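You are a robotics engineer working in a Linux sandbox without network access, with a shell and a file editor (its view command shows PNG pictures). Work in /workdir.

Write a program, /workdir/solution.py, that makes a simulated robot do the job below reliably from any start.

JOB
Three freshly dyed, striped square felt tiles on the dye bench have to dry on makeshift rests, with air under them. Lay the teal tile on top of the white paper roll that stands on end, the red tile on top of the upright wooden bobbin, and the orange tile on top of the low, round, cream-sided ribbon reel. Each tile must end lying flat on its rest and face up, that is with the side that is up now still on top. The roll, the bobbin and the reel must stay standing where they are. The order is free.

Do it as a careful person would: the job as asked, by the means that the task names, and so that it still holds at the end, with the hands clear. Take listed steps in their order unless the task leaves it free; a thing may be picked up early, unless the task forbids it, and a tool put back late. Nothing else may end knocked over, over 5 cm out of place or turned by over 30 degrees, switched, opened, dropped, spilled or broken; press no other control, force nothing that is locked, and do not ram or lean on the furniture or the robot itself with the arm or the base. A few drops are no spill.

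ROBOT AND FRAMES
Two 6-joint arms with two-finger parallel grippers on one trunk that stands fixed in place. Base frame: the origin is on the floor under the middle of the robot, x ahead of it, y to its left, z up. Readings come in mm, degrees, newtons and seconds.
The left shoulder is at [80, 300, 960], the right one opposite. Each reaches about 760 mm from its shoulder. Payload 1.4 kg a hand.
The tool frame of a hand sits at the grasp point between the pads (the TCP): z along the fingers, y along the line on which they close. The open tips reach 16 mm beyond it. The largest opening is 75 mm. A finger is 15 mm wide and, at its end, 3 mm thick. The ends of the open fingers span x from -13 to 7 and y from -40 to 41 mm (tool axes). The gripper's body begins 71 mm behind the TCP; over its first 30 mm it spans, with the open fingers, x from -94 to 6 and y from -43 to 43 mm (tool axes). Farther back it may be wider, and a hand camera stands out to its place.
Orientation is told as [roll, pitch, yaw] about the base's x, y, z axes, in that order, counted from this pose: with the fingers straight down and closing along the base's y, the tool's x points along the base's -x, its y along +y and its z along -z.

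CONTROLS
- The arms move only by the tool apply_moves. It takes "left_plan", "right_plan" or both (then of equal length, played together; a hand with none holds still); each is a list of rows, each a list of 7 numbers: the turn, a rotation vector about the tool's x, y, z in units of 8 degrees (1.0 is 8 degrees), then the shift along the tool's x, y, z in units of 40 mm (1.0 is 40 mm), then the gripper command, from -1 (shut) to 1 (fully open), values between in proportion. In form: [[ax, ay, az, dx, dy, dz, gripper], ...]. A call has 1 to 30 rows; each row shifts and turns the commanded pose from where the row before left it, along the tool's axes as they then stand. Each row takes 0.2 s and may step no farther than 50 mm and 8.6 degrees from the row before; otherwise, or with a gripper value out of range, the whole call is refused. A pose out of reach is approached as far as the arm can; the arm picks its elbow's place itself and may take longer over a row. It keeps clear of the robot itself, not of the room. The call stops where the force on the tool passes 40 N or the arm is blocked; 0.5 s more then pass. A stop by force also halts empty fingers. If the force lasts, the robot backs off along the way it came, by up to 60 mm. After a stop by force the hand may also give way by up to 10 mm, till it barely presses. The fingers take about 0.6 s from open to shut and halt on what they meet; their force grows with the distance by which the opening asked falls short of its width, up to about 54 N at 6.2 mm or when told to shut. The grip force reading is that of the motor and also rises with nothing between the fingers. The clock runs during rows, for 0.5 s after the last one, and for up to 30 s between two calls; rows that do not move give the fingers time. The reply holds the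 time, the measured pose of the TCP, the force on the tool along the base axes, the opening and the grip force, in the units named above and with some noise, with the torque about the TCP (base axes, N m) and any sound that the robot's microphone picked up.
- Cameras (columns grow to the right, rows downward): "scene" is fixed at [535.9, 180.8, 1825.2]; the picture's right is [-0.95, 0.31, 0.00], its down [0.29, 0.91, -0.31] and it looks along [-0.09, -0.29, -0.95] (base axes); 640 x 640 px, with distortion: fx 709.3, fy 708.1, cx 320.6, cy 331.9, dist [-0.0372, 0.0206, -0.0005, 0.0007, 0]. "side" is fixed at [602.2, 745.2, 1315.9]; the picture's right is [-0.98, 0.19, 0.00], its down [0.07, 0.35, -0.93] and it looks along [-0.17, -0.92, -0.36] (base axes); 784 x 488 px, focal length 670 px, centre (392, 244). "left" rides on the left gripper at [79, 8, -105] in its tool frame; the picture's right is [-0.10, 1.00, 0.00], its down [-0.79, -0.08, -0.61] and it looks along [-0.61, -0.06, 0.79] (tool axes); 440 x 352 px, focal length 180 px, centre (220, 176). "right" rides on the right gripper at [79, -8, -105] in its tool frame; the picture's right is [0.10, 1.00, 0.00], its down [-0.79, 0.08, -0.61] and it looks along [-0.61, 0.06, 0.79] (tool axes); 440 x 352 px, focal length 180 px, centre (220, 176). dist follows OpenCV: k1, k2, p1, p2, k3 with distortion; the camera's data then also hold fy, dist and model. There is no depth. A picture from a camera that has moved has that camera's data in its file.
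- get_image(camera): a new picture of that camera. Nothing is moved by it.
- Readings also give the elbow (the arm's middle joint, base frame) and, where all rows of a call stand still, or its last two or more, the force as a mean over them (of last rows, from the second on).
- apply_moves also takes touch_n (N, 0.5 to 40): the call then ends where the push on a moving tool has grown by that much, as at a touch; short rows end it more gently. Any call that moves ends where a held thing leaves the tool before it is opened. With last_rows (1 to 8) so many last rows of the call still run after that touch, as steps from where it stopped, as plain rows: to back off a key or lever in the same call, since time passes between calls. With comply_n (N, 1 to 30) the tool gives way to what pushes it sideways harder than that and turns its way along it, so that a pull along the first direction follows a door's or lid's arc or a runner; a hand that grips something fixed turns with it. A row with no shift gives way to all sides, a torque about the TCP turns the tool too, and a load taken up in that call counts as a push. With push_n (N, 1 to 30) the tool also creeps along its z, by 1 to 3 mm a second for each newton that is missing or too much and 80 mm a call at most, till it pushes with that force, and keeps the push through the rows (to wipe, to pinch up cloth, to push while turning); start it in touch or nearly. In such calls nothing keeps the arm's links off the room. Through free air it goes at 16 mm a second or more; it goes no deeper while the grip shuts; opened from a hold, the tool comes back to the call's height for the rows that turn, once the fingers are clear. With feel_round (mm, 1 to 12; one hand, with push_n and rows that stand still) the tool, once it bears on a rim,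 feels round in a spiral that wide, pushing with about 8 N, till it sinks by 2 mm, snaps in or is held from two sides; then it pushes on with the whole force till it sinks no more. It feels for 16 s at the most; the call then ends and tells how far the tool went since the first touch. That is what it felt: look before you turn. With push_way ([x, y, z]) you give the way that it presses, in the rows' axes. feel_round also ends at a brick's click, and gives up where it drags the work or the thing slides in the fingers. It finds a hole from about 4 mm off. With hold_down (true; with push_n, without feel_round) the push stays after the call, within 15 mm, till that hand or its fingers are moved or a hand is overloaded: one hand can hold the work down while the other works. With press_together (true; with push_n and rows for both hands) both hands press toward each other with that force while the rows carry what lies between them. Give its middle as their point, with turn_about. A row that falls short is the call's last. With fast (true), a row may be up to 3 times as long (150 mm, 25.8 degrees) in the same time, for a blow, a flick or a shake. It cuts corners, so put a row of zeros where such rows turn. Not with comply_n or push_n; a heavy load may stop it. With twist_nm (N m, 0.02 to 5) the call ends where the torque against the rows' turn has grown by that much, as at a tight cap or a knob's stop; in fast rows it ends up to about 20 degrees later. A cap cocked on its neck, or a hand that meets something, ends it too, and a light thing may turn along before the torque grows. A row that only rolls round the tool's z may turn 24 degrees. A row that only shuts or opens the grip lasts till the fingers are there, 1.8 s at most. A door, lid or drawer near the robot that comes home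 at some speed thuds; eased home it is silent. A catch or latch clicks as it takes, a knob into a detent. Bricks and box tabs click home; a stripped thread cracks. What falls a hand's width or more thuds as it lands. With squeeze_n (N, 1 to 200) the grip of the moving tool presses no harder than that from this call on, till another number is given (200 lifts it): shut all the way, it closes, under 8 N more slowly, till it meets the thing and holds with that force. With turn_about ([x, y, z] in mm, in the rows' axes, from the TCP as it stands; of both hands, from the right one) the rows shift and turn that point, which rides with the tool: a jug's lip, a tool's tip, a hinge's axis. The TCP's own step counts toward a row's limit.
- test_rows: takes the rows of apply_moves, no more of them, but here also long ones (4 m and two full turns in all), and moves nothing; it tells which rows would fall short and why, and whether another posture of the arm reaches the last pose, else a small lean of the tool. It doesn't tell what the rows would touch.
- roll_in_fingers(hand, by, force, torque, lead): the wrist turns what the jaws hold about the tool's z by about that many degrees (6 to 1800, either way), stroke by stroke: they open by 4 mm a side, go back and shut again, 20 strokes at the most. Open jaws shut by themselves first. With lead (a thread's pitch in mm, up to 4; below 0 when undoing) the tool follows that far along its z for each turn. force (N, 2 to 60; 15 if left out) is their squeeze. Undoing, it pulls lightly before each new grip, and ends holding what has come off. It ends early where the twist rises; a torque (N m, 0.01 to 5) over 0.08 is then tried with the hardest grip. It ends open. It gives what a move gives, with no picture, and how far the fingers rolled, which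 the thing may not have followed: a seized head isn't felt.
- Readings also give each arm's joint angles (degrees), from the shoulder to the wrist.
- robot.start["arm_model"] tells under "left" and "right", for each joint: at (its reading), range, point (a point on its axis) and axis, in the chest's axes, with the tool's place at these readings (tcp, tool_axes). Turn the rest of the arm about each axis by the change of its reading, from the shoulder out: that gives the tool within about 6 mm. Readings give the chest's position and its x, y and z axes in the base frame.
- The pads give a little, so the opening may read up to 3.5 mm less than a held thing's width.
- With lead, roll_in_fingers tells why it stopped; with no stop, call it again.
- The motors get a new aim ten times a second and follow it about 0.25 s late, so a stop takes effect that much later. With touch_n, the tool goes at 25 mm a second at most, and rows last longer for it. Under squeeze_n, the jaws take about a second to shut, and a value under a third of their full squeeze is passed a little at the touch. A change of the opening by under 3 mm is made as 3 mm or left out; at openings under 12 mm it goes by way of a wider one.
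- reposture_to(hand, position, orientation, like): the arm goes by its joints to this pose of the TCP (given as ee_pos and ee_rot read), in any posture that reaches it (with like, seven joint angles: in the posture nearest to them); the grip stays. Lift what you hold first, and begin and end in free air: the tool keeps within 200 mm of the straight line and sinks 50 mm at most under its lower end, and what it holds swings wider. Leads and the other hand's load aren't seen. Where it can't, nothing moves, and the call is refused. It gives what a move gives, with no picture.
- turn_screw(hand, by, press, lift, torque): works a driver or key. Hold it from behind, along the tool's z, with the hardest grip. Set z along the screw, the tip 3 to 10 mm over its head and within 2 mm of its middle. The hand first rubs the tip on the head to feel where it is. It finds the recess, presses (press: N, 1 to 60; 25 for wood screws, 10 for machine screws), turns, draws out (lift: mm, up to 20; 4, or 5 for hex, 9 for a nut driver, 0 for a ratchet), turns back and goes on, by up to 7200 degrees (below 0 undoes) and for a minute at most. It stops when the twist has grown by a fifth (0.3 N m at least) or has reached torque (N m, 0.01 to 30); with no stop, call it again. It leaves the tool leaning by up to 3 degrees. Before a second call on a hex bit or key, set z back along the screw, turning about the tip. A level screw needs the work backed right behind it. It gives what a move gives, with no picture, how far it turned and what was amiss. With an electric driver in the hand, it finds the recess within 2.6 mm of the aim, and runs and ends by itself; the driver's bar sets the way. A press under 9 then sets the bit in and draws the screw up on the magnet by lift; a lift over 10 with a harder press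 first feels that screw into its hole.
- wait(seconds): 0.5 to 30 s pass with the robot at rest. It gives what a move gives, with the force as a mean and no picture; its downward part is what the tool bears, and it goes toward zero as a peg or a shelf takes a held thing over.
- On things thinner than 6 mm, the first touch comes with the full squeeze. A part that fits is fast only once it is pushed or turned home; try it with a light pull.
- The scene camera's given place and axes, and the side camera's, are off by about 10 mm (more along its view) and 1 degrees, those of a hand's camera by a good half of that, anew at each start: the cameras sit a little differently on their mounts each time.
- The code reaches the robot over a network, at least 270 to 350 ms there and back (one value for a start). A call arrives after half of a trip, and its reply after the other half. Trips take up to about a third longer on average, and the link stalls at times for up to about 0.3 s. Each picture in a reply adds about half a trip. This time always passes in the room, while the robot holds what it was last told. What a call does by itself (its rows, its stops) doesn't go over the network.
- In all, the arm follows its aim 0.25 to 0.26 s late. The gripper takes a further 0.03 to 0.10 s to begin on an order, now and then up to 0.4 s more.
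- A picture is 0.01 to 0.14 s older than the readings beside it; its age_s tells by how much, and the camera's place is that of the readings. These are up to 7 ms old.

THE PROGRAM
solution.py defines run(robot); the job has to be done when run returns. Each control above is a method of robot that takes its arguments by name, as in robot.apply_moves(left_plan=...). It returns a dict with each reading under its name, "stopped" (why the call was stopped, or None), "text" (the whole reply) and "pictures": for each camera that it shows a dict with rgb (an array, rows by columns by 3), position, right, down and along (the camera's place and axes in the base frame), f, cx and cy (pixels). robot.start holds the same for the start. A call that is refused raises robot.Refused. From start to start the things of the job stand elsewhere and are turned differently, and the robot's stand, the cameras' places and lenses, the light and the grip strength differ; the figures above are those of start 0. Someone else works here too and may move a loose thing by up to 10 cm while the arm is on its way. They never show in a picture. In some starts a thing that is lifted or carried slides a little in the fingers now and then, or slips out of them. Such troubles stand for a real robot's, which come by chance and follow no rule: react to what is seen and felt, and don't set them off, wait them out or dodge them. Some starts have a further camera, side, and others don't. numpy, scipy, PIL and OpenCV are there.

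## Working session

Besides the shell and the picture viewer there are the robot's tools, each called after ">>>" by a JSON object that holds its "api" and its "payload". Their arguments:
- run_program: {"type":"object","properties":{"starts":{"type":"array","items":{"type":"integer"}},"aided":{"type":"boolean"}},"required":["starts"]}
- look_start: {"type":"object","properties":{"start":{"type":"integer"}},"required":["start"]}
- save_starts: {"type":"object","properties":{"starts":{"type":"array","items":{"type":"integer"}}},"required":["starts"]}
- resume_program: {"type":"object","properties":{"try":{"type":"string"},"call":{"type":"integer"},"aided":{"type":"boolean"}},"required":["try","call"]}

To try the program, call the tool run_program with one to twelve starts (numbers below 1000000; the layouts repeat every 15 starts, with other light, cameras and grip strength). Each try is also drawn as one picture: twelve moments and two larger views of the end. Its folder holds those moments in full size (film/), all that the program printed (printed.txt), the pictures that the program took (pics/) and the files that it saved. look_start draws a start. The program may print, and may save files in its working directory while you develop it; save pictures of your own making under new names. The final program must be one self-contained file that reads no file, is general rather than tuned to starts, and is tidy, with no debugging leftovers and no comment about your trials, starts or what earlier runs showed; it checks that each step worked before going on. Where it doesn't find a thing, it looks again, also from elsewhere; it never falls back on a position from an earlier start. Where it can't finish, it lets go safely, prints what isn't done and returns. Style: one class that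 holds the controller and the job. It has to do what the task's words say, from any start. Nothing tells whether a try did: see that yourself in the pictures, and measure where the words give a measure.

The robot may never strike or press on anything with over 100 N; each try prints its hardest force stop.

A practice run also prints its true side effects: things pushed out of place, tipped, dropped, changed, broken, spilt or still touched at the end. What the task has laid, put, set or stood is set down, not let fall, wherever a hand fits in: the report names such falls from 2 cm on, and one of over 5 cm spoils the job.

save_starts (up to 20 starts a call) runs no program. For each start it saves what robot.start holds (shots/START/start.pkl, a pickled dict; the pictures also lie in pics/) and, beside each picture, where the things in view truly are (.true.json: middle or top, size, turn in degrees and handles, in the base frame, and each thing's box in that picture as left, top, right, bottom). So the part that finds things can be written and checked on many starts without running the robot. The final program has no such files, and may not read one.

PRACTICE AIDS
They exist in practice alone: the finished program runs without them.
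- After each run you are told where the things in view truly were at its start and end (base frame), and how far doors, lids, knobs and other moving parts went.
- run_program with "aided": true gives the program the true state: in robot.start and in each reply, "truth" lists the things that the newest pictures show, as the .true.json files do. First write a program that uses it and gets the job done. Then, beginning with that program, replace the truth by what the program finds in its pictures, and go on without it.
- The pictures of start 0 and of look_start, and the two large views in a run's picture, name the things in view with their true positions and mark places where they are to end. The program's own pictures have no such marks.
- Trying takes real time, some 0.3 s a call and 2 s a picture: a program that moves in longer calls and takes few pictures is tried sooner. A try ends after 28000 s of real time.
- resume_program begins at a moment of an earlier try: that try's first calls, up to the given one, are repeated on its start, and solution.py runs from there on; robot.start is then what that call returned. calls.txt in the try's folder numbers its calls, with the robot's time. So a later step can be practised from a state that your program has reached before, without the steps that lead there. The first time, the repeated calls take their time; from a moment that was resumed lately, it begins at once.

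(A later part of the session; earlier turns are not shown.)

View /workdir/v/sc0.png

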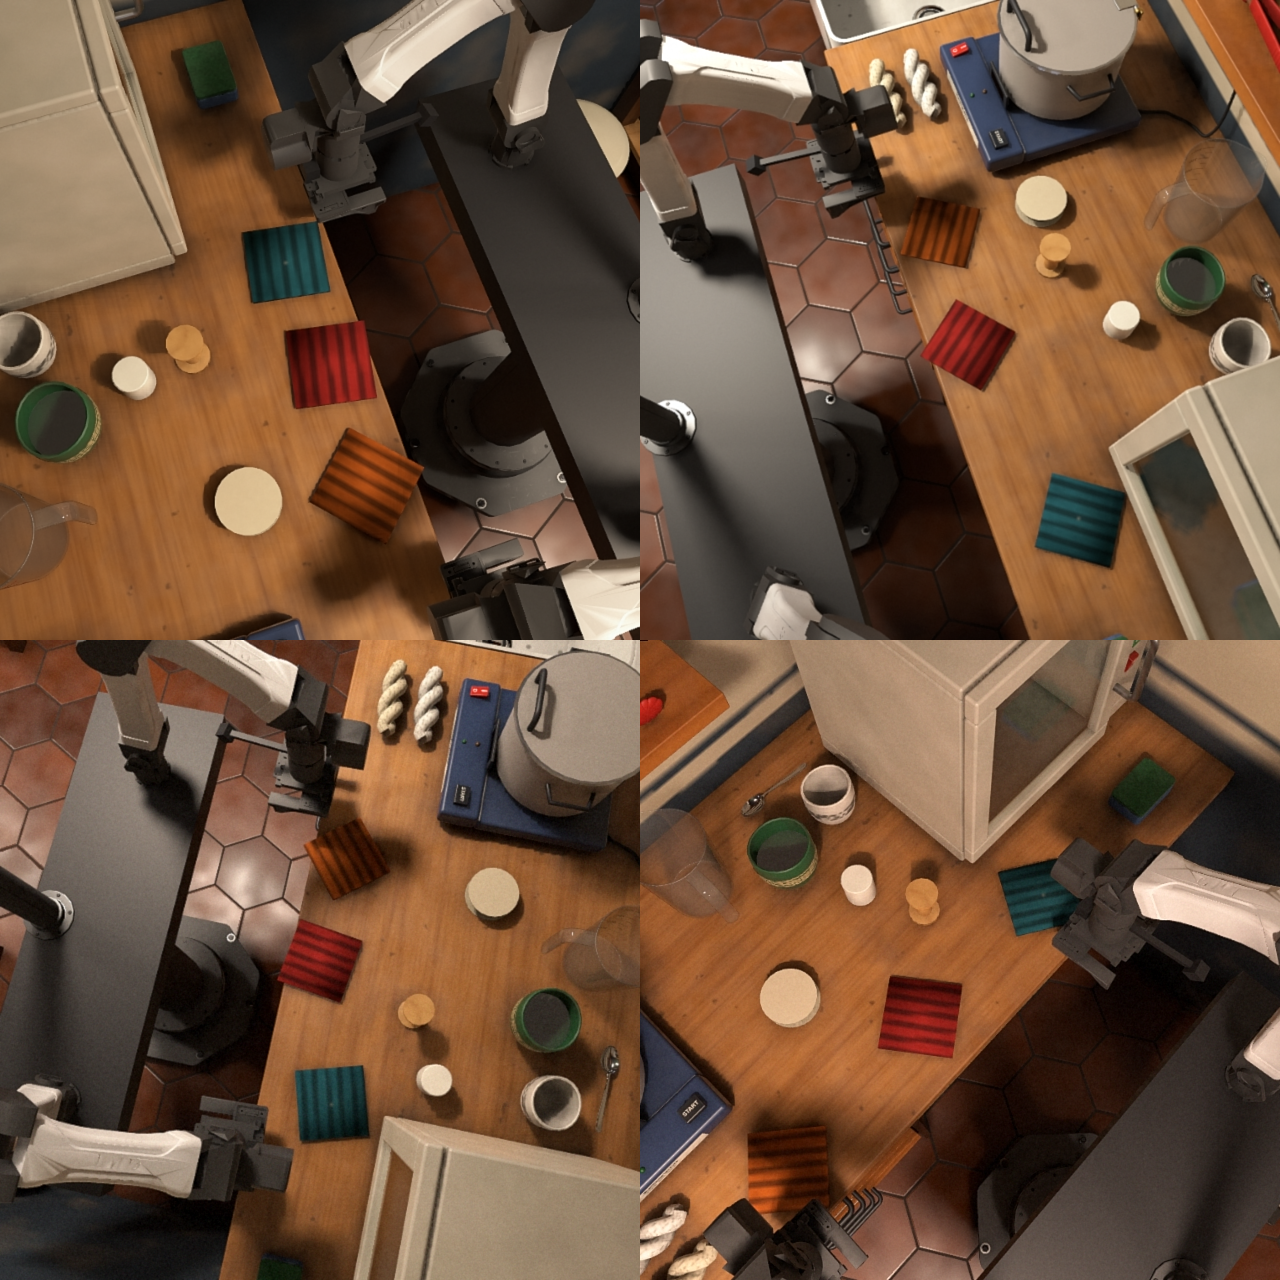

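View /workdir/v/sc1.png

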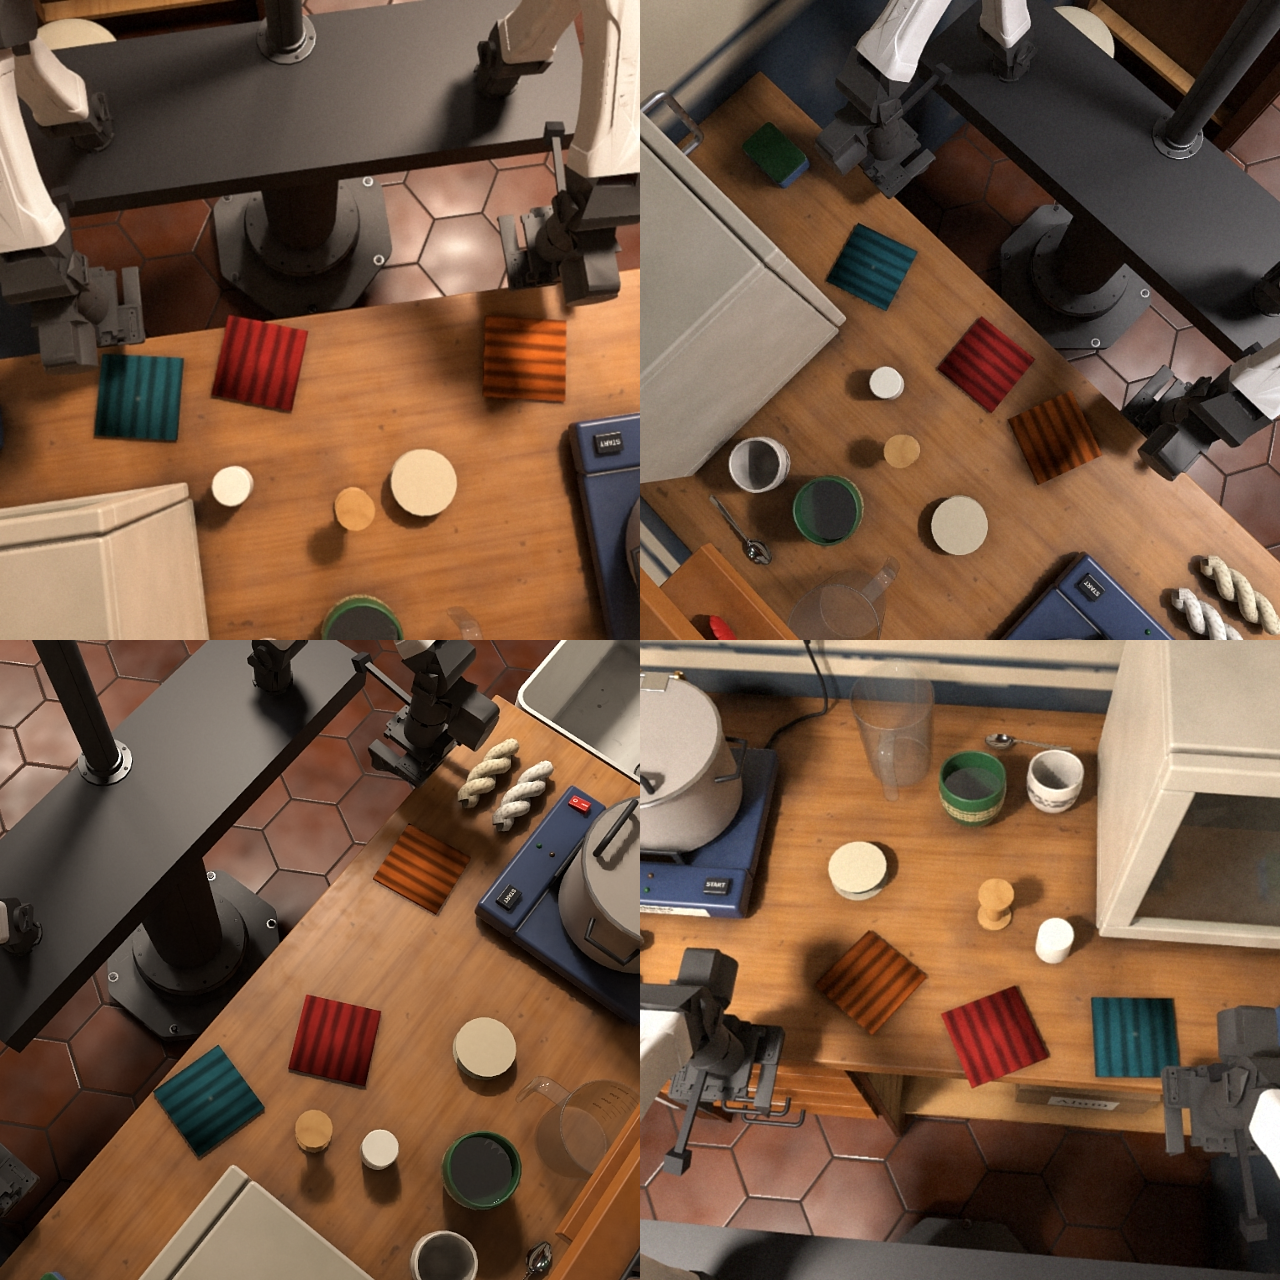

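View /workdir/v/sc2.png

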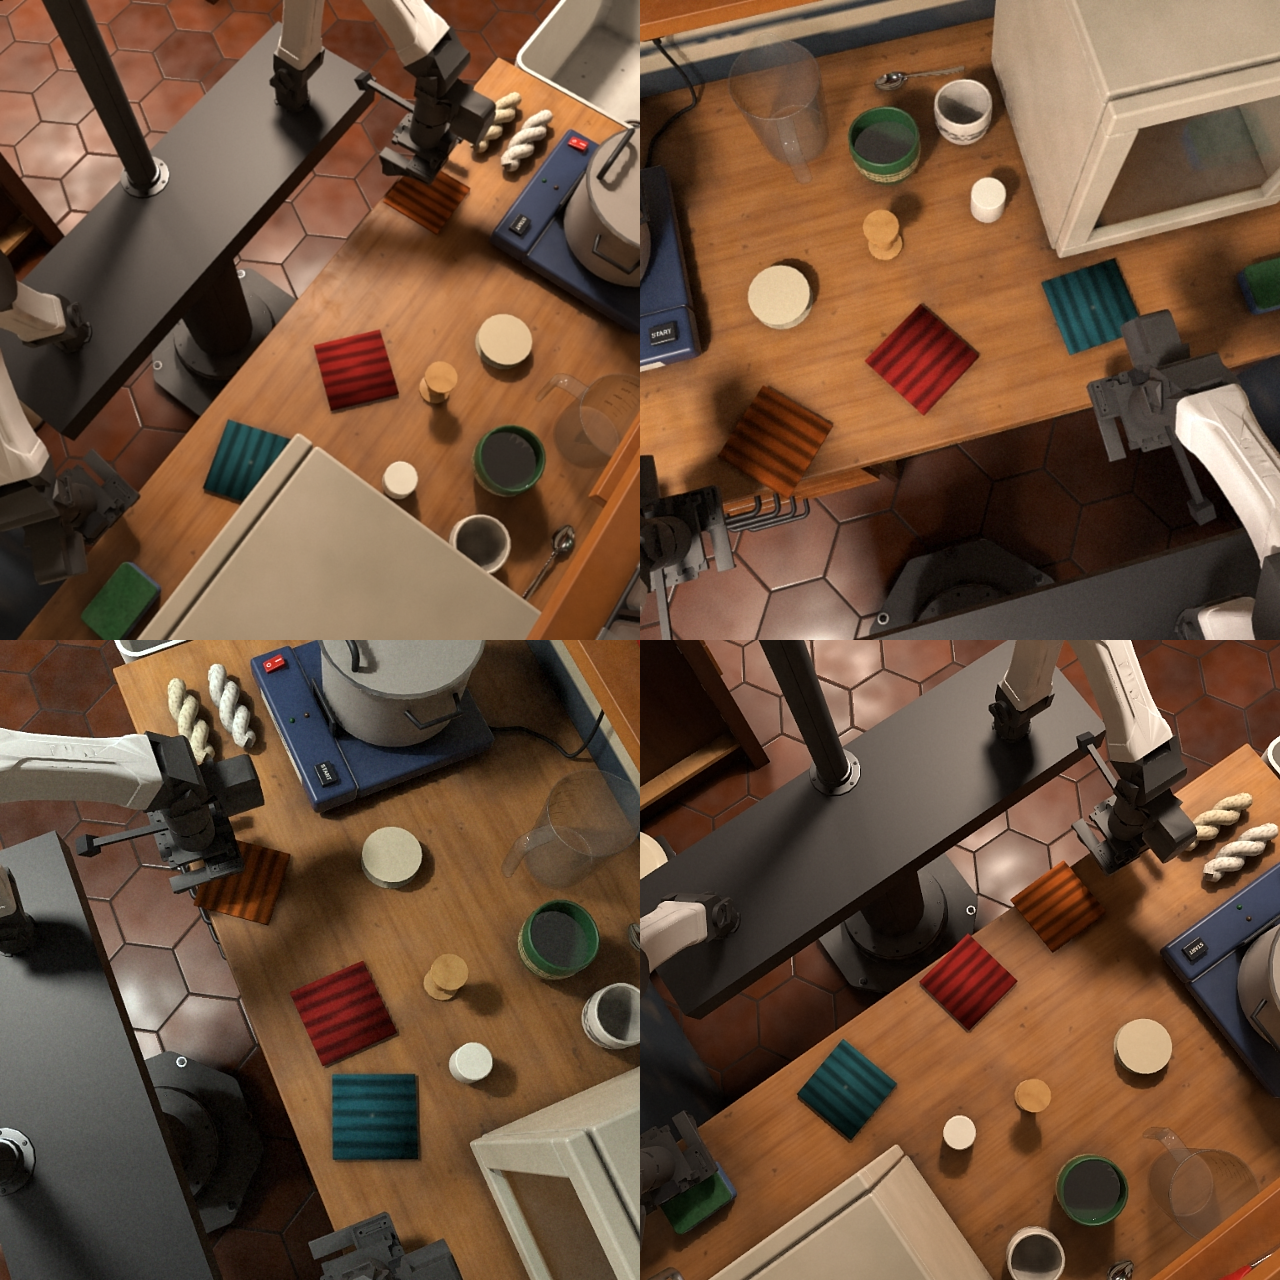

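View /workdir/v/sc3.png

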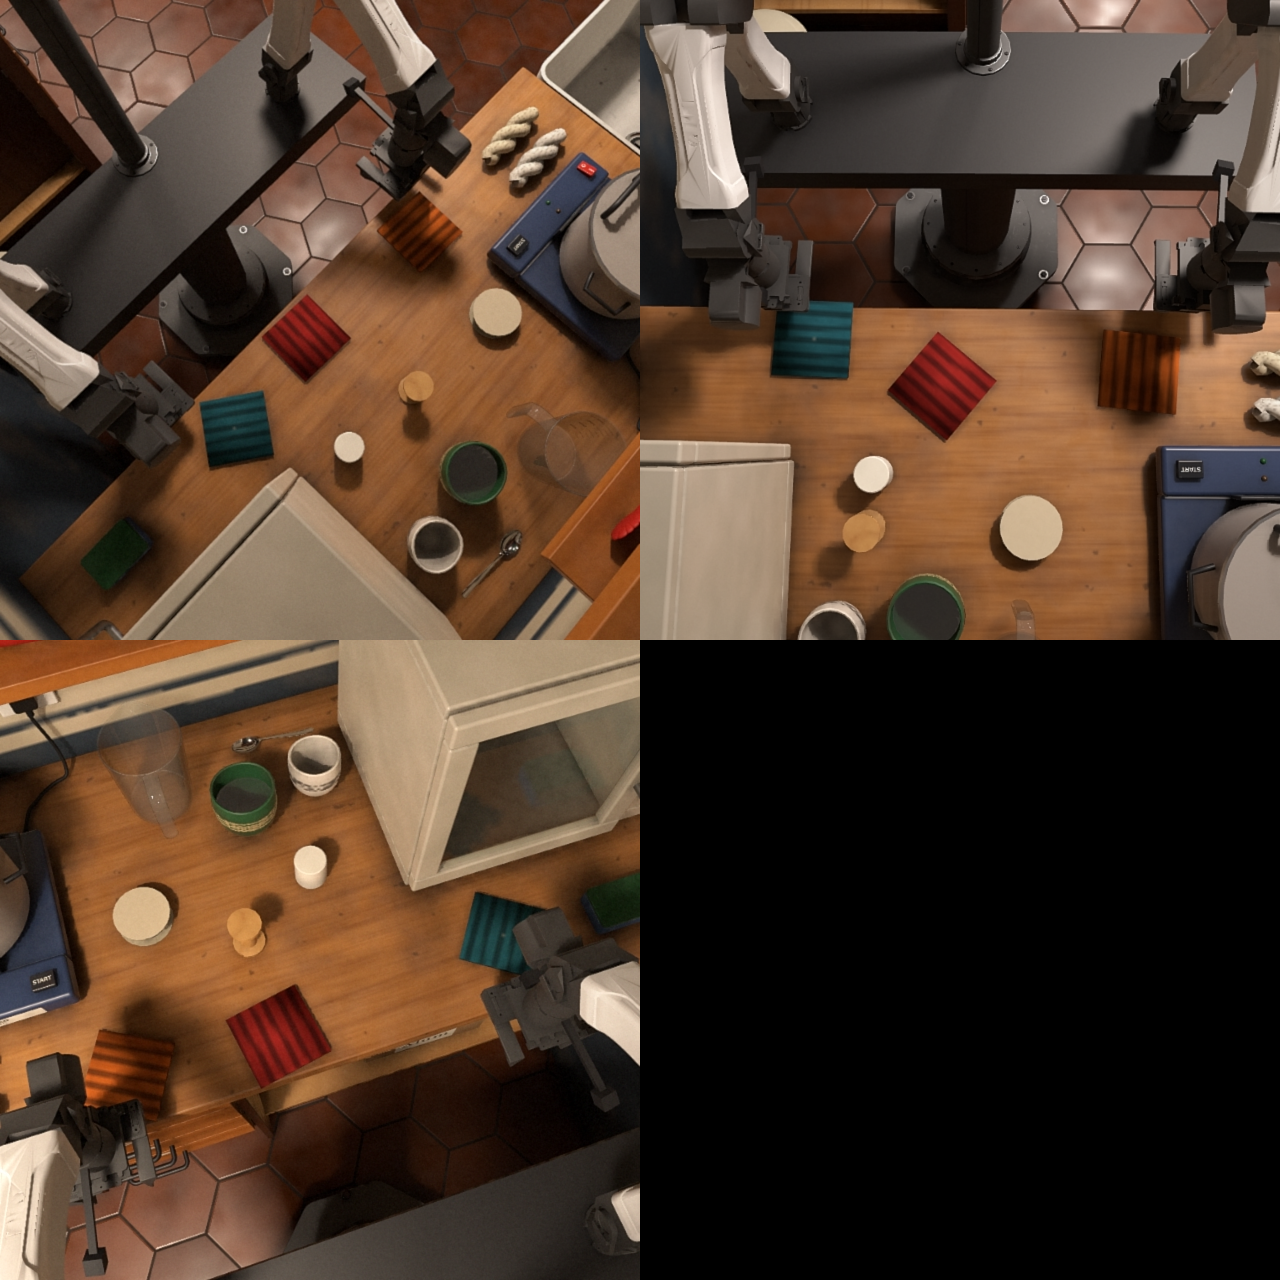

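```bash
cd /workdir; cat > lab.py <<'EOF'
import pickle,json,numpy as np,cv2
def load(s):
    d=pickle.load(open(f'/workdir/shots/{s}/start.pkl','rb'))
    t=json.load(open(f'/workdir/shots/{s}/pics/000_scene.true.json'))['things']
    return d,t
def proj(p,X):
    R=np.array([p['right'],p['down'],p['along']],float)
    c=(np.asarray(X,float)-p['position'])@R.T
    x=c[...,0]/c[...,2];y=c[...,1]/c[...,2]
    k=p.get('dist')
    if k is not None:
        r=x*x+y*y;g=1+k[0]*r+k[1]*r*r+k[4]*r**3
        x,y=x*g+2*k[2]*x*y+k[3]*(r+2*x*x),y*g+k[2]*(r+2*y*y)+2*k[3]*x*y
    return np.stack([p['f']*x+p['cx'],p.get('fy',p['f'])*y+p['cy']],-1)
def rect(p,z,x0=100,x1=950,y0=-600,y1=600,mm=1.5):
    xs=np.arange(x1,x0,-mm);ys=np.arange(y1,y0,-mm)
    X,Y=np.meshgrid(xs,ys,indexing='ij')
    uv=proj(p,np.stack([X,Y,np.full_like(X,z)],-1)).astype(np.float32)
    return cv2.remap(p['rgb'],uv[...,0],uv[...,1],cv2.INTER_LINEAR)
EOF
python3 -c "
from lab import *
ims=[]
for s in [1,4,8,10,11,13]:
    d,t=load(s); p=d['pictures']['side']; print(s,p['position'],p['rgb'].shape); ims.append(p['rgb'][:,:,::-1])
cv2.imwrite('v/a.png',np.vstack([np.hstack(ims[i:i+2]) for i in (0,2,4)]))
"
```

```text
1 [ 492.7 1039.1 1525.2] (488, 784, 3)
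4 [ 529.   752.1 1305.2] (488, 784, 3)
8 [ 365.6  782.8 1289.4] (488, 784, 3)
10 [ 569.7  779.6 1188.8] (488, 784, 3)
11 [ 704.9  655.4 1388.4] (488, 784, 3)
13 [ 560.1  755.5 1305.1] (488, 784, 3)
```

View /workdir/v/a.png

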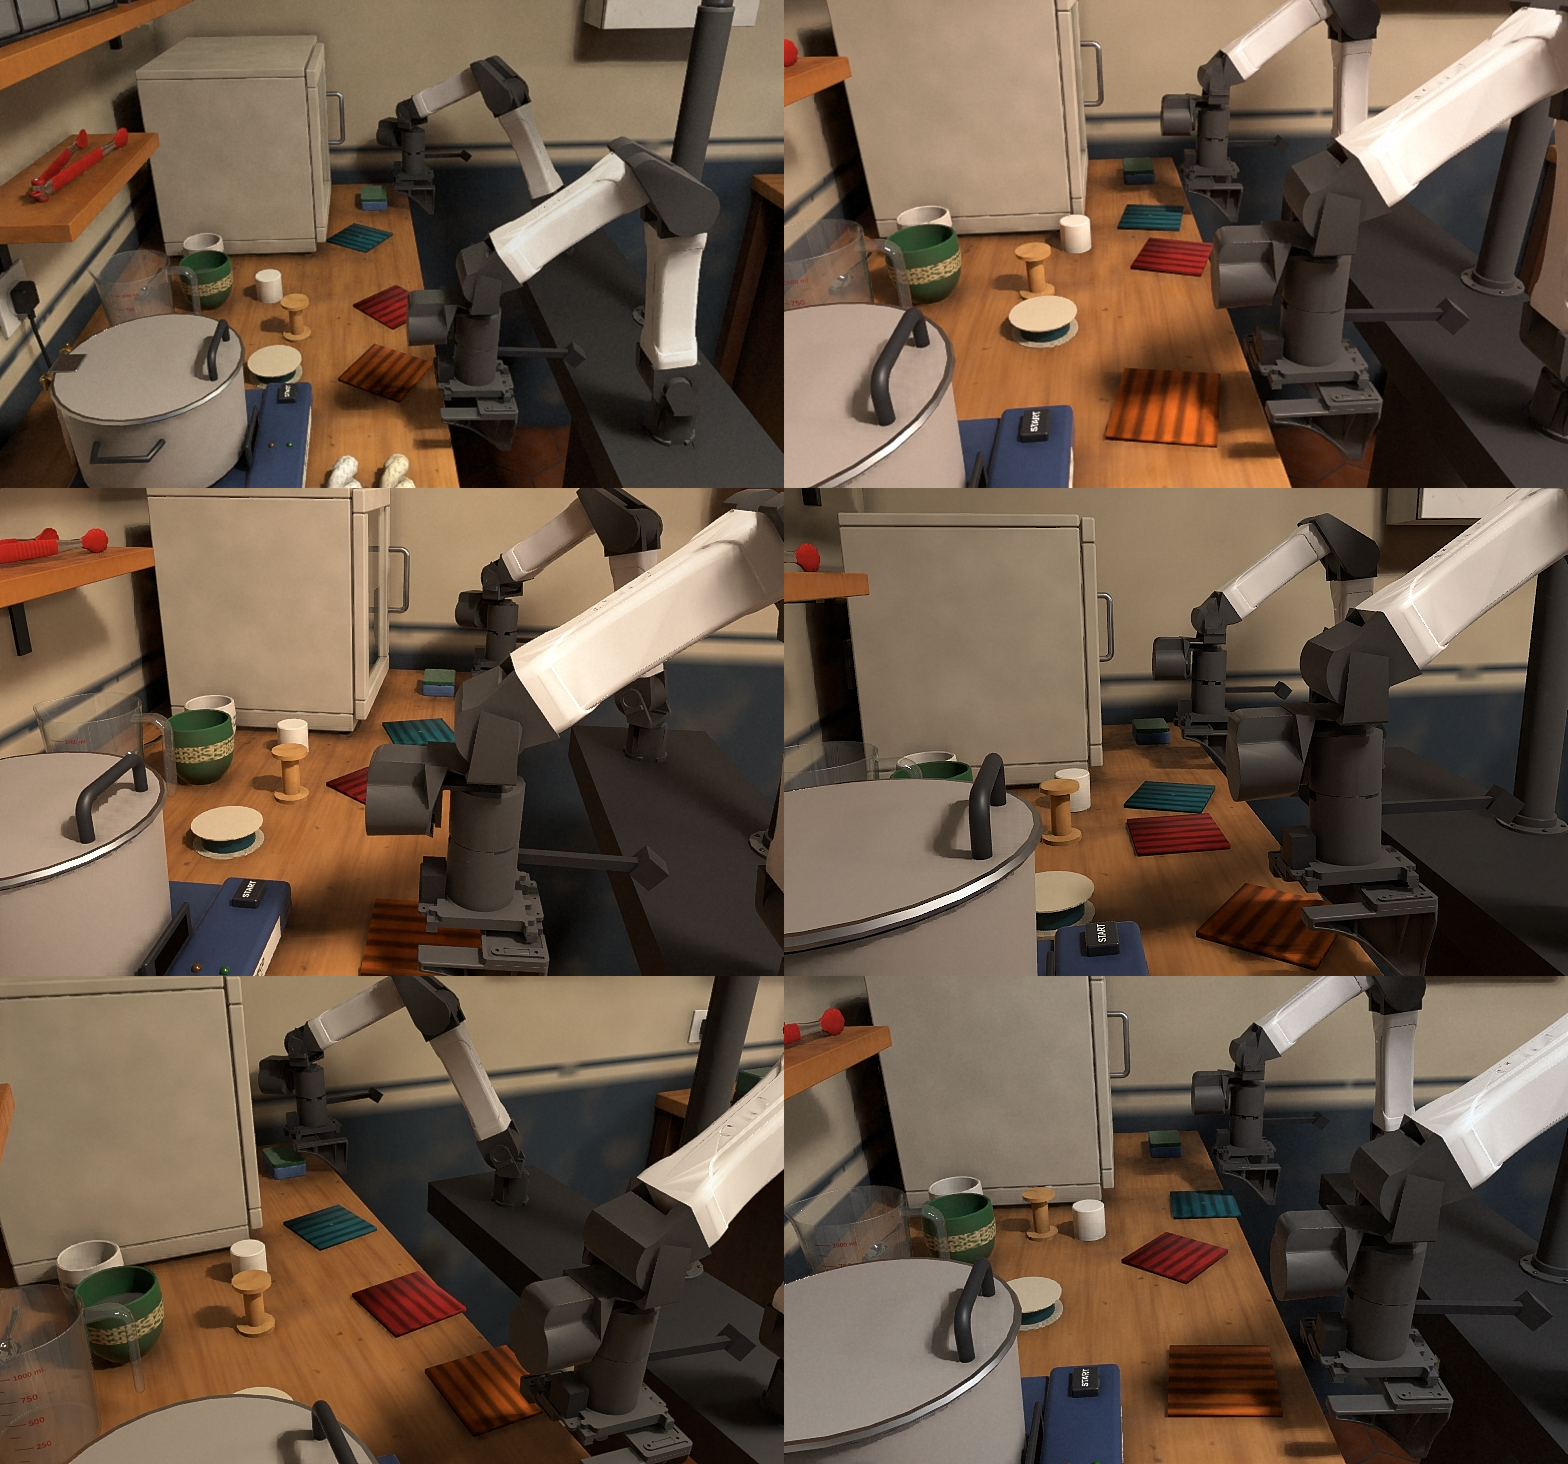

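```bash
cd /workdir; python3 -c "
from lab import *
ims=[]
for s in [2,10]:
    d,t=load(s); p=d['pictures']['scene']
    im=rect(p,885,x0=-100,x1=950,y0=-600,y1=600,mm=1.6)[:,:,::-1].copy()
    for x in range(-100,950,100):
        r=int((950-x)/1.6); cv2.line(im,(0,r),(750,r),(0,255,255),1); cv2.putText(im,str(x),(0,r-2),0,0.4,(0,255,255))
    for y in range(-500,600,100):
        c=int((600-y)/1.6); cv2.line(im,(c,0),(c,800),(0,255,255),1); cv2.putText(im,str(y),(c+2,12),0,0.4,(0,255,255))
    ims.append(im)
cv2.imwrite('v/a.png',np.hstack(ims))
"
```

```text
(no output)
```

View /workdir/v/a.png

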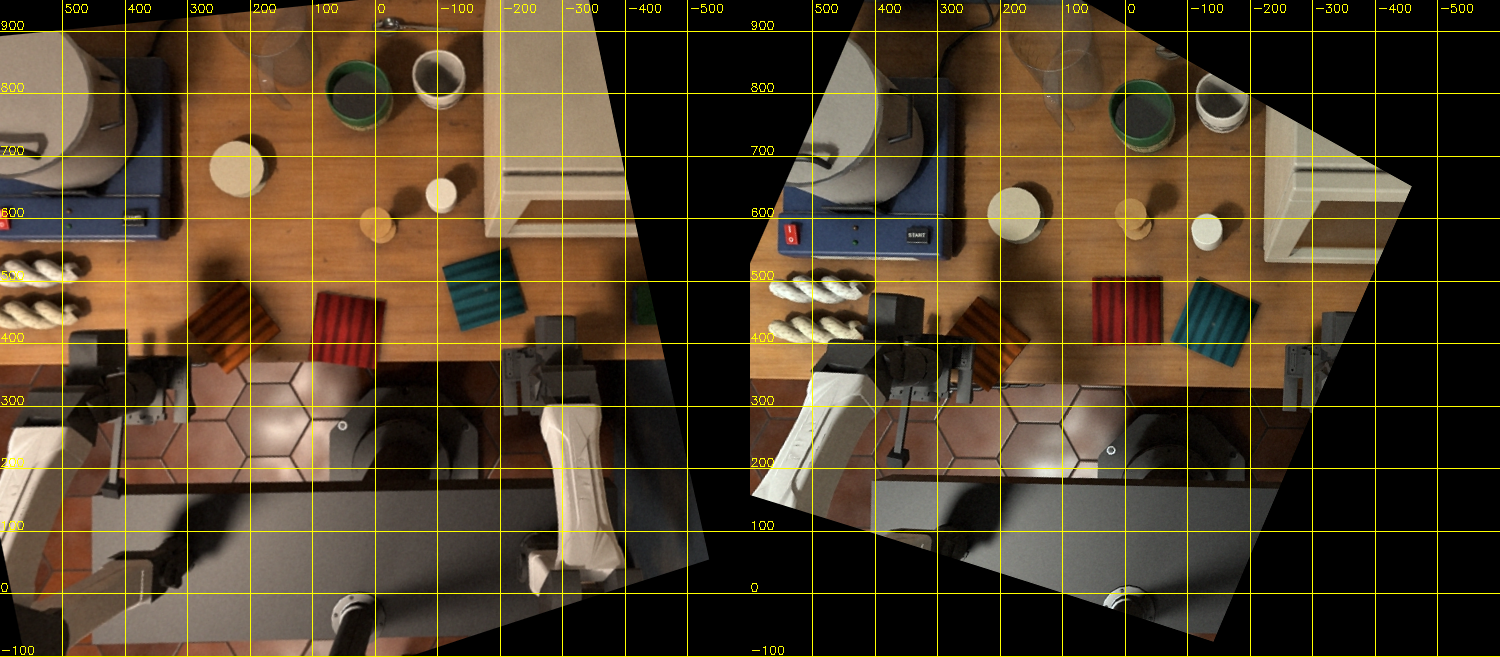

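```bash
cd /workdir; cat > kin.py <<'EOF'
import numpy as np
from scipy.spatial.transform import Rotation as Rot
SIDE={'left':1.0,'right':-1.0}
DOWN=np.diag([-1.0,1.0,-1.0])
UP=np.array([0,0,1.0])
LIM=np.array([[-148,173],[-88,118],[2,175],[-88,88],[2,178],[-118,118]],float)
def rot(axis,deg):
    return Rot.from_rotvec(np.asarray(axis,float)*np.radians(deg)).as_matrix()
def read_R(rpy): return Rot.from_euler('xyz',rpy,degrees=True).as_matrix()@DOWN
def to_rpy(R): return Rot.from_matrix(R@DOWN).as_euler('xyz',degrees=True)
def fk(hand,q,full=False):
    s=SIDE[hand]; q=np.radians(q)
    phi=-s*q[0]
    er=np.array([np.cos(phi),np.sin(phi),0]); et=np.array([-er[1],er[0],0])
    def un(t): return np.sin(t)*er+np.cos(t)*UP, -np.cos(t)*er+np.sin(t)*UP
    sh=np.array([60,300*s,960.])+20*er
    el=sh+264*un(q[1])[0]
    u,n=un(q[1]+q[2]); j5=el+245*u+60*n
    u,n=un(q[1]+q[2]+q[3]); w=j5+73.9*u
    b=s*(q[4]-np.pi/2)
    z=np.cos(b)*u+np.sin(b)*np.cross(n,u)
    g=-s*q[5]
    x=-np.cos(g)*n-np.sin(g)*np.cross(z,n)
    R=np.column_stack([x,np.cross(z,x),z])
    p=w+166.4*z+44*x
    if full: return p,R,(sh,el,j5,w,u,n,et)
    return p,R
def ik(hand,p,R):
    s=SIDE[hand]; x,z=R[:,0],R[:,2]
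    w=np.asarray(p,float)-166.4*z-44*x-np.array([60,300*s,960.])
    phi=np.arctan2(w[1],w[0]); er=np.array([np.cos(phi),np.sin(phi),0])
    t=np.arctan2(z@er,z[2])%(2*np.pi)
    u=np.sin(t)*er+np.cos(t)*UP; n=-np.cos(t)*er+np.sin(t)*UP
    b=np.arctan2(z@np.cross(n,u),z@u)
    g=np.arctan2(-x@np.cross(z,n),-x@n)
    j=w-73.9*u-20*er; r,h=j@er,j[2]; d=np.hypot(r,h); L=np.hypot(245,60)
    c=(d*d-264**2-L*L)/(2*264*L)
    if abs(c)>1: return None
    e=np.arccos(c); q2=np.arctan2(r,h)-np.arctan2(L*np.sin(e),264+L*c); q3=e+np.arctan2(60,245)
    return np.degrees([-s*phi,q2,q3,t-q2-q3,np.pi/2+s*b,-s*g])
def margin(q):
    return -99 if q is None else min((q-LIM[:,0]).min(),(LIM[:,1]-q).min())
def side_R(heading,tilt,up):
    "fingers point along heading, tilt below level; up=+1: tool y up"
    h,t=np.radians([heading,tilt])
    z=np.array([np.cos(h)*np.cos(t),np.sin(h)*np.cos(t),-np.sin(t)])
    x=up*np.array([-np.sin(h),np.cos(h),0])
    return np.column_stack([x,np.cross(z,x),z])
EOF
python3 -c "
from lab import *; from kin import *
for s in [0,1,6,8]:
    d,t=load(s)
    for h in ('left','right'):
        q=np.delete(d[h+'_joint angles'],2); p,R=fk(h,q); print(q,(p-d[h+'_ee_pos']).round(1),(to_rpy(R)-d[h+'_ee_rot']).round(1),ik(h,d[h+'_ee_pos'],read_R(d[h+'_ee_rot'])).round(1))
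for ex in (380,330):
  for up in (1,-1):
    print('edge',ex,'up',up,' min tilt per y / heading')
    hs=range(-60,91,15); print('     ',list(hs))
    for y in range(-350,301,50):
        row=[]
        for hd in hs:
            ok=None
            for tilt in range(0,41,2):
                R=side_R(hd,tilt,up); q=ik('right',[ex-28,y,885],R)
                if margin(q)<3: continue
                p,R,(sh,el,j5,w,u,n,et)=fk('right',q,True)
                if any(max(a[0]-175,a[2]-897)<42 for a in (j5,w)): continue
                ok=tilt;break
            row.append('%4s'%('-' if ok is None else ok))
        print('%5d'%y,''.join(row))
"
```

```text
[  0.3   7.8 118.4  53.7  90.3  -0.2] [0.2 0.  0.1] [0. 0. 0.] [  0.3   7.8 118.5  53.7  90.3  -0.2]
[  0.4   8.  118.4  53.6  90.3  -0.2] [-0.4  0.1 -0.4] [0.  0.1 0.1] [ 4.000e-01  7.900e+00  1.184e+02  5.360e+01  9.030e+01 -1.000e-01]
[  0.3   7.9 118.3  53.6  90.3  -0.3] [ 0.4 -0.1  0.3] [0. 0. 0.] [  0.3   7.8 118.4  53.5  90.3  -0.3]
[-37.7  28.1  90.9  60.6  90.7 -37.6] [-0.2  0.3 -0. ] [0.  0.1 0.1] [-37.8  28.1  90.9  60.5  90.6 -37.6]
[  0.3   7.9 118.3  53.2  90.4  -0.3] [0.1 0.3 0.1] [ 0.  0. -0.] [  0.4   7.9 118.3  53.2  90.4  -0.2]
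[-48.   26.3  93.9  59.4  90.6 -47.7] [-0.2  0.  -0.2] [ 0.   0.1 -0.1] [-48.   26.3  93.9  59.4  90.5 -47.8]
[  0.3   8.2 118.3  54.1  90.1  -0.4] [-0.  -0.3 -0.1] [-0.   0.  -0.1] [  0.2   8.2 118.3  54.1  90.1  -0.4]
[-37.6   9.3 116.6  53.6  90.6 -37.6] [-0.2 -0.  -0.3] [ 0.   0.1 -0. ] [-37.6   9.2 116.6  53.6  90.6 -37.6]
edge 380 up 1  min tilt per y / heading
      [-60, -45, -30, -15, 0, 15, 30, 45, 60, 75, 90]
 -350    -   -  36  36  28  20   8   6   8  20  36
 -300    2   -   -  38  34  24  10   6   4  12  26
 -250    6   -   -  34  36  32  14  10   2   6  16
 -200    -   -   -   -  34  32  24  12   6   6   8
 -150    -   -   -   -  26  28  24  14   8   4   6
 -100    -   -   -   -  20  20  18  16  10   6   2
  -50    -   -   -   -   -  20  16  14  10   6   2
    0    -   -   -   -   -  20  14  14  10   6   2
   50    -   -   -   -   -  20  14  14   8   4   0
  100    -   -   -   -   -  20  14   8   6   2   0
  150    -   -   -   -   -  20  14   2   2   0   0
  200    -   -   -   -   -   -  14   0   0   0   0
  250    -   -   -   -   -   -  14   0   0   0   0
  300    -   -   -   -   -   -  12   0   0   0   0
edge 380 up -1  min tilt per y / heading
      [-60, -45, -30, -15, 0, 15, 30, 45, 60, 75, 90]
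 -350    2  10  14  32  36  34   -   -   6   -   -
 -300    4   6  10  24  34  38   -   -   2   8   -
 -250    8   6   8  20  28  36  36   -   -   4  12
 -200   16   4   6  20  20  30  34  32   -   -   6
 -150   26  10   6  20  20  20  26  28  22   -   -
 -100   38  18   6  20  20  20  20  20  16  12   -
  -50    -  28   6  20  20  20  20  20  16  12   6
    0    -   -  14  20  20  20  20  20  14  14   6
   50    -   -  30  20  20  20  20  20  14  14   6
  100    -   -   -  20  20  20  20  20  14   6   4
  150    -   -   -   -  20  20  20  20  14   2   2
  200    -   -   -   -  20  20  20  20  14   0   0
  250    -   -   -   -   -  20  20  20  14   0   0
  300    -   -   -   -   -   -  20  20  14   0   0
edge 330 up 1  min tilt per y / heading
      [-60, -45, -30, -15, 0, 15, 30, 45, 60, 75, 90]
 -350    -   -   -   -  36  20  20  10  10  20  32
 -300    -   -   -   -   -  34  20  10   4  12  22
 -250    -   -   -   -   -  40  30  10   6   6  14
 -200    -   -   -   -  40   -  36  24   8   6   8
 -150    -   -   -   -   -  38  36  28  10   4   4
 -100    -   -   -   -   -  32  32  26  14   8   2
  -50    -   -   -   -   -  20  22  18  14  10   4
    0    -   -   -   -   -  20  20  16  14  10   4
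   50    -   -   -   -   -   -  20  14  14   8   4
  100    -   -   -   -   -   -  20  14  14   6   2
  150    -   -   -   -   -   -  20  14  12   2   0
  200    -   -   -   -   -   -  20  14   0   0   0
  250    -   -   -   -   -   -  20  14   0   0   0
  300    -   -   -   -   -   -  20  14   0   0   0
edge 330 up -1  min tilt per y / heading
      [-60, -45, -30, -15, 0, 15, 30, 45, 60, 75, 90]
 -350    6  10  30  40   -   -   -   -   -  16   -
 -300    4  10  20  34   -   -   -   -   -  10  18
 -250   10  10  20  20  36   -   -   -   -   -  10
 -200   18  10  20  20  24  36   -  40   -   -   4
 -150   26  14  20  20  20  26  36  38  36   -   2
 -100   38  22  20  20  20  20  24  32  32   -   -
  -50    -  32  20  20  20  20  20  20  22  16  10
    0    -   -  20  20  20  20  20  20  20  14  12
   50    -   -  36  20  20  20  20  20  20  14  12
  100    -   -   -  20  20  20  20  20  20  14  12
  150    -   -   -   -  20  20  20  20  20  14  12
  200    -   -   -   -  20  20  20  20  20  14   0
  250    -   -   -   -   -  20  20  20  20  14   0
  300    -   -   -   -   -   -  20  20  20  14   0
```

```bash
cd /workdir; cat > explib.py <<'EOF'
import pickle,os
class X:
    def __init__(s,robot):
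        s.r=robot; s.last=robot.start; s.log=[]
        s.cmd={h:s.pose(h) for h in SIDE}; s.g={h:1.0 for h in SIDE}
    def pose(s,h): return np.array(s.last[h+'_ee_pos'],float),read_R(s.last[h+'_ee_rot'])
    def rows(s,h,p,R,step=40,turn=7):
        p0,R0=s.cmd[h]; p=np.asarray(p,float)
        rv=Rot.from_matrix(R0.T@R).as_rotvec(degrees=True)
        n=int(max(1,np.ceil(np.linalg.norm(p-p0)/step),np.ceil(np.linalg.norm(rv)/turn)))
        out=[]
        for i in range(n):
            Ri=R0@Rot.from_rotvec(rv*i/n,degrees=True).as_matrix()
            out.append([*(rv/n/8),*(Ri.T@(p-p0)/n/40),s.g[h]])
        return [[float(v) for v in r] for r in out]
    def go(s,h,p,R=None,g=None,step=40,turn=7,tag='',**kw):
        if R is None: R=s.cmd[h][1]
        if g is not None: s.g[h]=g
        rows=s.rows(h,p,R,step,turn)
        for i in range(0,len(rows),30):
            s.last=s.r.apply_moves(**{h+'_plan':rows[i:i+30]},**kw)
            if s.last['stopped']: break
        s.cmd[h]=(np.asarray(p,float),R); s.show(h,tag)
    def show(s,h,tag=''):
        p,R=s.pose(h); L=s.last
        print(tag,h[0],'t',L['time_s'],'cmd',s.cmd[h][0].round(1),'err',(p-s.cmd[h][0]).round(1),Rot.from_matrix(R@s.cmd[h][1].T).as_rotvec(degrees=True).round(1),'F',L[h+'_ft_force'],'w',L[h+'_grip_width'],L[h+'_grasp_force'],'stop',L['stopped'],list(L.get('pictures',{})))
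    def pic(s,*cams,tag=''):
        for c in cams:
            r=s.r.get_image(camera=c); r['tag']=tag; r['cam']=c; s.log.append(r)
        return r
    def save(s): pickle.dump(s.log,open('log.pkl','wb'))
EOF
cat > e1.py <<'EOF'
def run(robot):
    x=X(robot); print(os.getcwd(),os.listdir('.'))
    r=x.pic('scene'); print(r['text']); print(r.keys())
    x.go('left',[305,300,1050],DOWN); print(x.last['text']); print(x.last.keys())
    x.go('left',[305,300,1050],DOWN)
    x.go('left',[305,300,1050],DOWN)
    x.go('right',[305,-300,1050],DOWN)
    x.pic('left','right')
    x.go('right',[420,-100,1050],rot(UP,30)@DOWN); x.pic('right','scene')
    x.go('right',[420,-100,1050],rot(UP,30)@DOWN)
    x.go('right',[450,-50,980],rot(UP,30)@DOWN); x.pic('right')
    x.go('right',[450,-50,980],rot(UP,30)@DOWN,g=-1); x.pic('right','scene','side')
    x.go('right',[420,-50,1150],rot(UP,40)@rot([0,1,0],-50)@DOWN,g=1); x.pic('right')
    x.go('right',[480,150,1300],side_R(50,0,1)); x.pic('scene','side')
    x.go('right',[480,250,1300],side_R(50,0,1),g=-1); x.pic('scene','side')
    x.go('right',[480,250,1300],side_R(50,0,1)@rot([0,0,1],-90),g=1); x.pic('scene','side')
    print(robot.test_rows(right_plan=[[0,0,0,0,0,10,1]])['text'])
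    x.save()
EOF
cat kin.py explib.py e1.py > solution.py; python3 -c "
from kin import *
print(ik('right',[420,-50,1150],rot(UP,40)@rot([0,1,0],-50)@DOWN),ik('right',[480,150,1300],side_R(50,0,1)),ik('right',[480,250,1300],side_R(50,0,1)@rot([0,0,1],-90)))"
```

```text
[33.25468607  8.70041044 67.32254353 54.17312792 84.83773613 -4.3475838 ] [40.31782183 30.9063422  46.11638289 12.97727491 80.31782183 90.        ] None
```

>>> {"api": "run_program", "payload": {"starts": [0], "aided": true}}

```text
start 0: the program ran to its end; ended at 30 s after 29 calls; force stops 0; side effects: none; picture: runs/002_start0/film.png
truly, at the start (base frame, mm): felted coaster middle [450.0, -217.0, 883.0], turned -99.0 degrees; spare till roll middle [693.0, -109.0, 905.0], turned 25.0 degrees; felted coaster middle [437.0, -53.0, 883.0], turned -100.0 degrees; wooden bobbin middle [613.0, -121.0, 915.0], turned -160.0 degrees; felted coaster middle [443.0, 116.0, 883.0], turned 133.0 degrees; ribbon reel middle [594.0, 90.0, 893.0], turned -145.0 degrees; wool skein middle [460.0, 450.0, 900.0], turned 90.0 degrees; wool skein middle [525.0, 450.0, 900.0], turned 90.0 degrees; sponge middle [470.0, -550.0, 896.0]; indigo vat start key middle [606.0, 275.0, 929.0], slid to -0.0 (shut 0.0, open 6.0); dye bench undyed drawer middle [580.0, 300.0, 743.0], slid to 0.0 (shut 0.0, open 328.0); indigo vat power switch middle [605.0, 470.0, 929.0], turned to -12.0 degrees (shut -12.0, open 12.0); drying cabinet door middle [587.0, -425.0, 1093.0], turned to 0.0 degrees (shut 0.0, open 105.0); dye bench indigo drawer middle [580.0, 300.0, 618.0], slid to 0.0 (shut 0.0, open 328.0); indigo vat middle [720.0, 370.0, 965.0], turned -90.0 degrees
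truly, at the end (base frame, mm): felted coaster middle [450.0, -217.0, 883.0], turned -99.0 degrees; spare till roll middle [693.0, -109.0, 905.0], turned 25.0 degrees; felted coaster middle [437.0, -53.0, 883.0], turned -100.0 degrees; wooden bobbin middle [613.0, -121.0, 915.0], turned -160.0 degrees; felted coaster middle [443.0, 116.0, 883.0], turned 133.0 degrees; ribbon reel middle [594.0, 90.0, 893.0], turned -145.0 degrees; wool skein middle [460.0, 450.0, 900.0], turned 90.0 degrees; wool skein middle [525.0, 450.0, 900.0], turned 90.0 degrees; indigo vat start key middle [606.0, 275.0, 929.0], slid to -0.0 (shut 0.0, open 6.0); dye bench undyed drawer middle [580.0, 300.0, 743.0], slid to 0.0 (shut 0.0, open 328.0); dye tongs middle [930.0, 74.0, 1215.0], turned -90.0 degrees; second bottom right small parts cabinet drawer middle [915.0, 55.0, 1449.0], slid to 0.0 (shut 0.0, open 125.0); indigo vat middle [720.0, 370.0, 965.0], turned -90.0 degrees; second bottom third small parts cabinet drawer middle [915.0, 152.0, 1449.0], slid to 0.0 (shut 0.0, open 125.0)
truly, parts that move: indigo vat start key slides from 0 (shut) to 6 (open) mm: -0 at the start, -0 to -0 on the way, -0 at the end; dye bench undyed drawer slides from 0 (shut) to 328 (open) mm: 0 at the start, 0 to 0 on the way, 0 at the end; indigo vat power switch turns from -12 (shut) to 12 (open) degrees: -12 at the start, -12 to -12 on the way, -12 at the end; drying cabinet door turns from 0 (shut) to 105 (open) degrees: 0 at the start, 0 to 0 on the way, 0 at the end; dye bench indigo drawer slides from 0 (shut) to 328 (open) mm: 0 at the start, 0 to 0 on the way, 0 at the end; second bottom right small parts cabinet drawer slides from 0 (shut) to 125 (open) mm: 0 at the start, 0 to 0 on the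 way, 0 at the end; second bottom third small parts cabinet drawer slides from 0 (shut) to 125 (open) mm: 0 at the start, 0 to 0 on the way, 0 at the end
end (1 is at the shoulder); short by 17.0 mm and 0.0 degrees)
right_ee_pos: [305.9, -299.2, 884.4]
right_ee_rot: [-0.3, -0.1, 0.6]
right_ft_force: [-0.5, -0.6, 1.0]
right_torque: [0.0, 0.01, 0.01]
right_grip_width: 74.9
right_grasp_force: 0.0
right_joint angles: [0.4, 8.0, 0.0, 118.4, 53.6, 90.3, -0.2]
right_elbow: [116.9, -300.0, 1221.0]
left joints allow a turn about the tool's z of: [120.0, -120.0]
chest position: [-0.1, -0.0, 960.0]
chest axes: [[1.0, 0.0, 0.0], [0.0, 1.0, 0.0], [0.0, 0.0, 1.0]]
dict_keys(['stopped', 'text', 'time_s', 'left_ee_pos', 'left_ee_rot', 'left_ft_force', 'left_torque', 'left_grip_width', 'left_grasp_force', 'left_joint angles', 'left_elbow', 'left hand out of reach, approached as far as the arm can', 'right_ee_pos', 'right_ee_rot', 'right_ft_force', 'right_torque', 'right_grip_width', 'right_grasp_force', 'right_joint angles', 'right_elbow', "left joints allow a turn about the tool's z of", 'chest position', 'chest axes', 'truth', 'pictures'])
 l t 3.2 cmd [ 305.  300. 1050.] err [ -0.4  -0.8 -16.9] [ 0.3  0.1 -0.3] F [-2.1, -0.4, -3.1] w 74.9 0.0 stop None []
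 l t 4.2 cmd [ 305.  300. 1050.] err [ -0.4  -0.8 -16.9] [ 0.3  0.1 -0.3] F [-3.2, -0.7, -3.1] w 74.9 0.0 stop None []
 r t 6.1 cmd [ 305. -300. 1050.] err [ -1.8   0.6 -17.2] [-0.1 -0.   0.4] F [-3.5, 0.7, -2.4] w 74.9 0.0 stop None []
 r t 8.2 cmd [ 420. -100. 1050.] err [ -94.5 -160.3  -18.2] [  0.   -0.4 -23.6] F [-2.9, -0.9, -2.5] w 74.9 0.0 stop None []
 r t 10.2 cmd [ 420. -100. 1050.] err [ -94.3 -160.1  -18. ] [  0.   -0.4 -23.6] F [-3.9, -0.7, -2.4] w 74.9 0.1 stop None []
 r t 11.6 cmd [450. -50. 980.] err [ -73.1 -176.2  -15.2] [  0.4  -0.8 -23.5] F [-1.9, -0.5, 1.1] w 74.9 0.1 stop None []
 r t 13.5 cmd [450. -50. 980.] err [ -73.  -176.1  -16.2] [  0.4  -0.8 -23.6] F [-2.4, -0.3, 0.3] w 0.0 41.6 stop None []
 r t 17.4 cmd [ 420.  -50. 1150.] err [ -71.9 -163.2  -17.7] [  0.3  -0.1 -23.8] F [0.9, 0.8, 3.7] w 74.9 0.1 stop None []
 r t 21.6 cmd [ 480.  150. 1300.] err [-2.000e-01 -2.062e+02 -1.850e+01] [ -0.2  -0.3 -23.7] F [1.1, 0.5, 1.6] w 74.9 0.1 stop None []
 r t 24.0 cmd [ 480.  250. 1300.] err [  39.1 -215.4  -13.8] [  0.4  -0.7 -23.7] F [-7.4, -6.9, -6.7] w 0.0 41.7 stop None []
 r t 28.8 cmd [ 480.  250. 1300.] err [  40.6 -214.9  -14.2] [  0.7  -0.4 -23.7] F [-5.0, -6.0, -6.4] w 74.9 0.1 stop None []
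right hand would fall short: row 1 (row 1: the arm is stretched; short by 349.0 mm and 0.0 degrees; no clear posture reaches the last pose from here)
```

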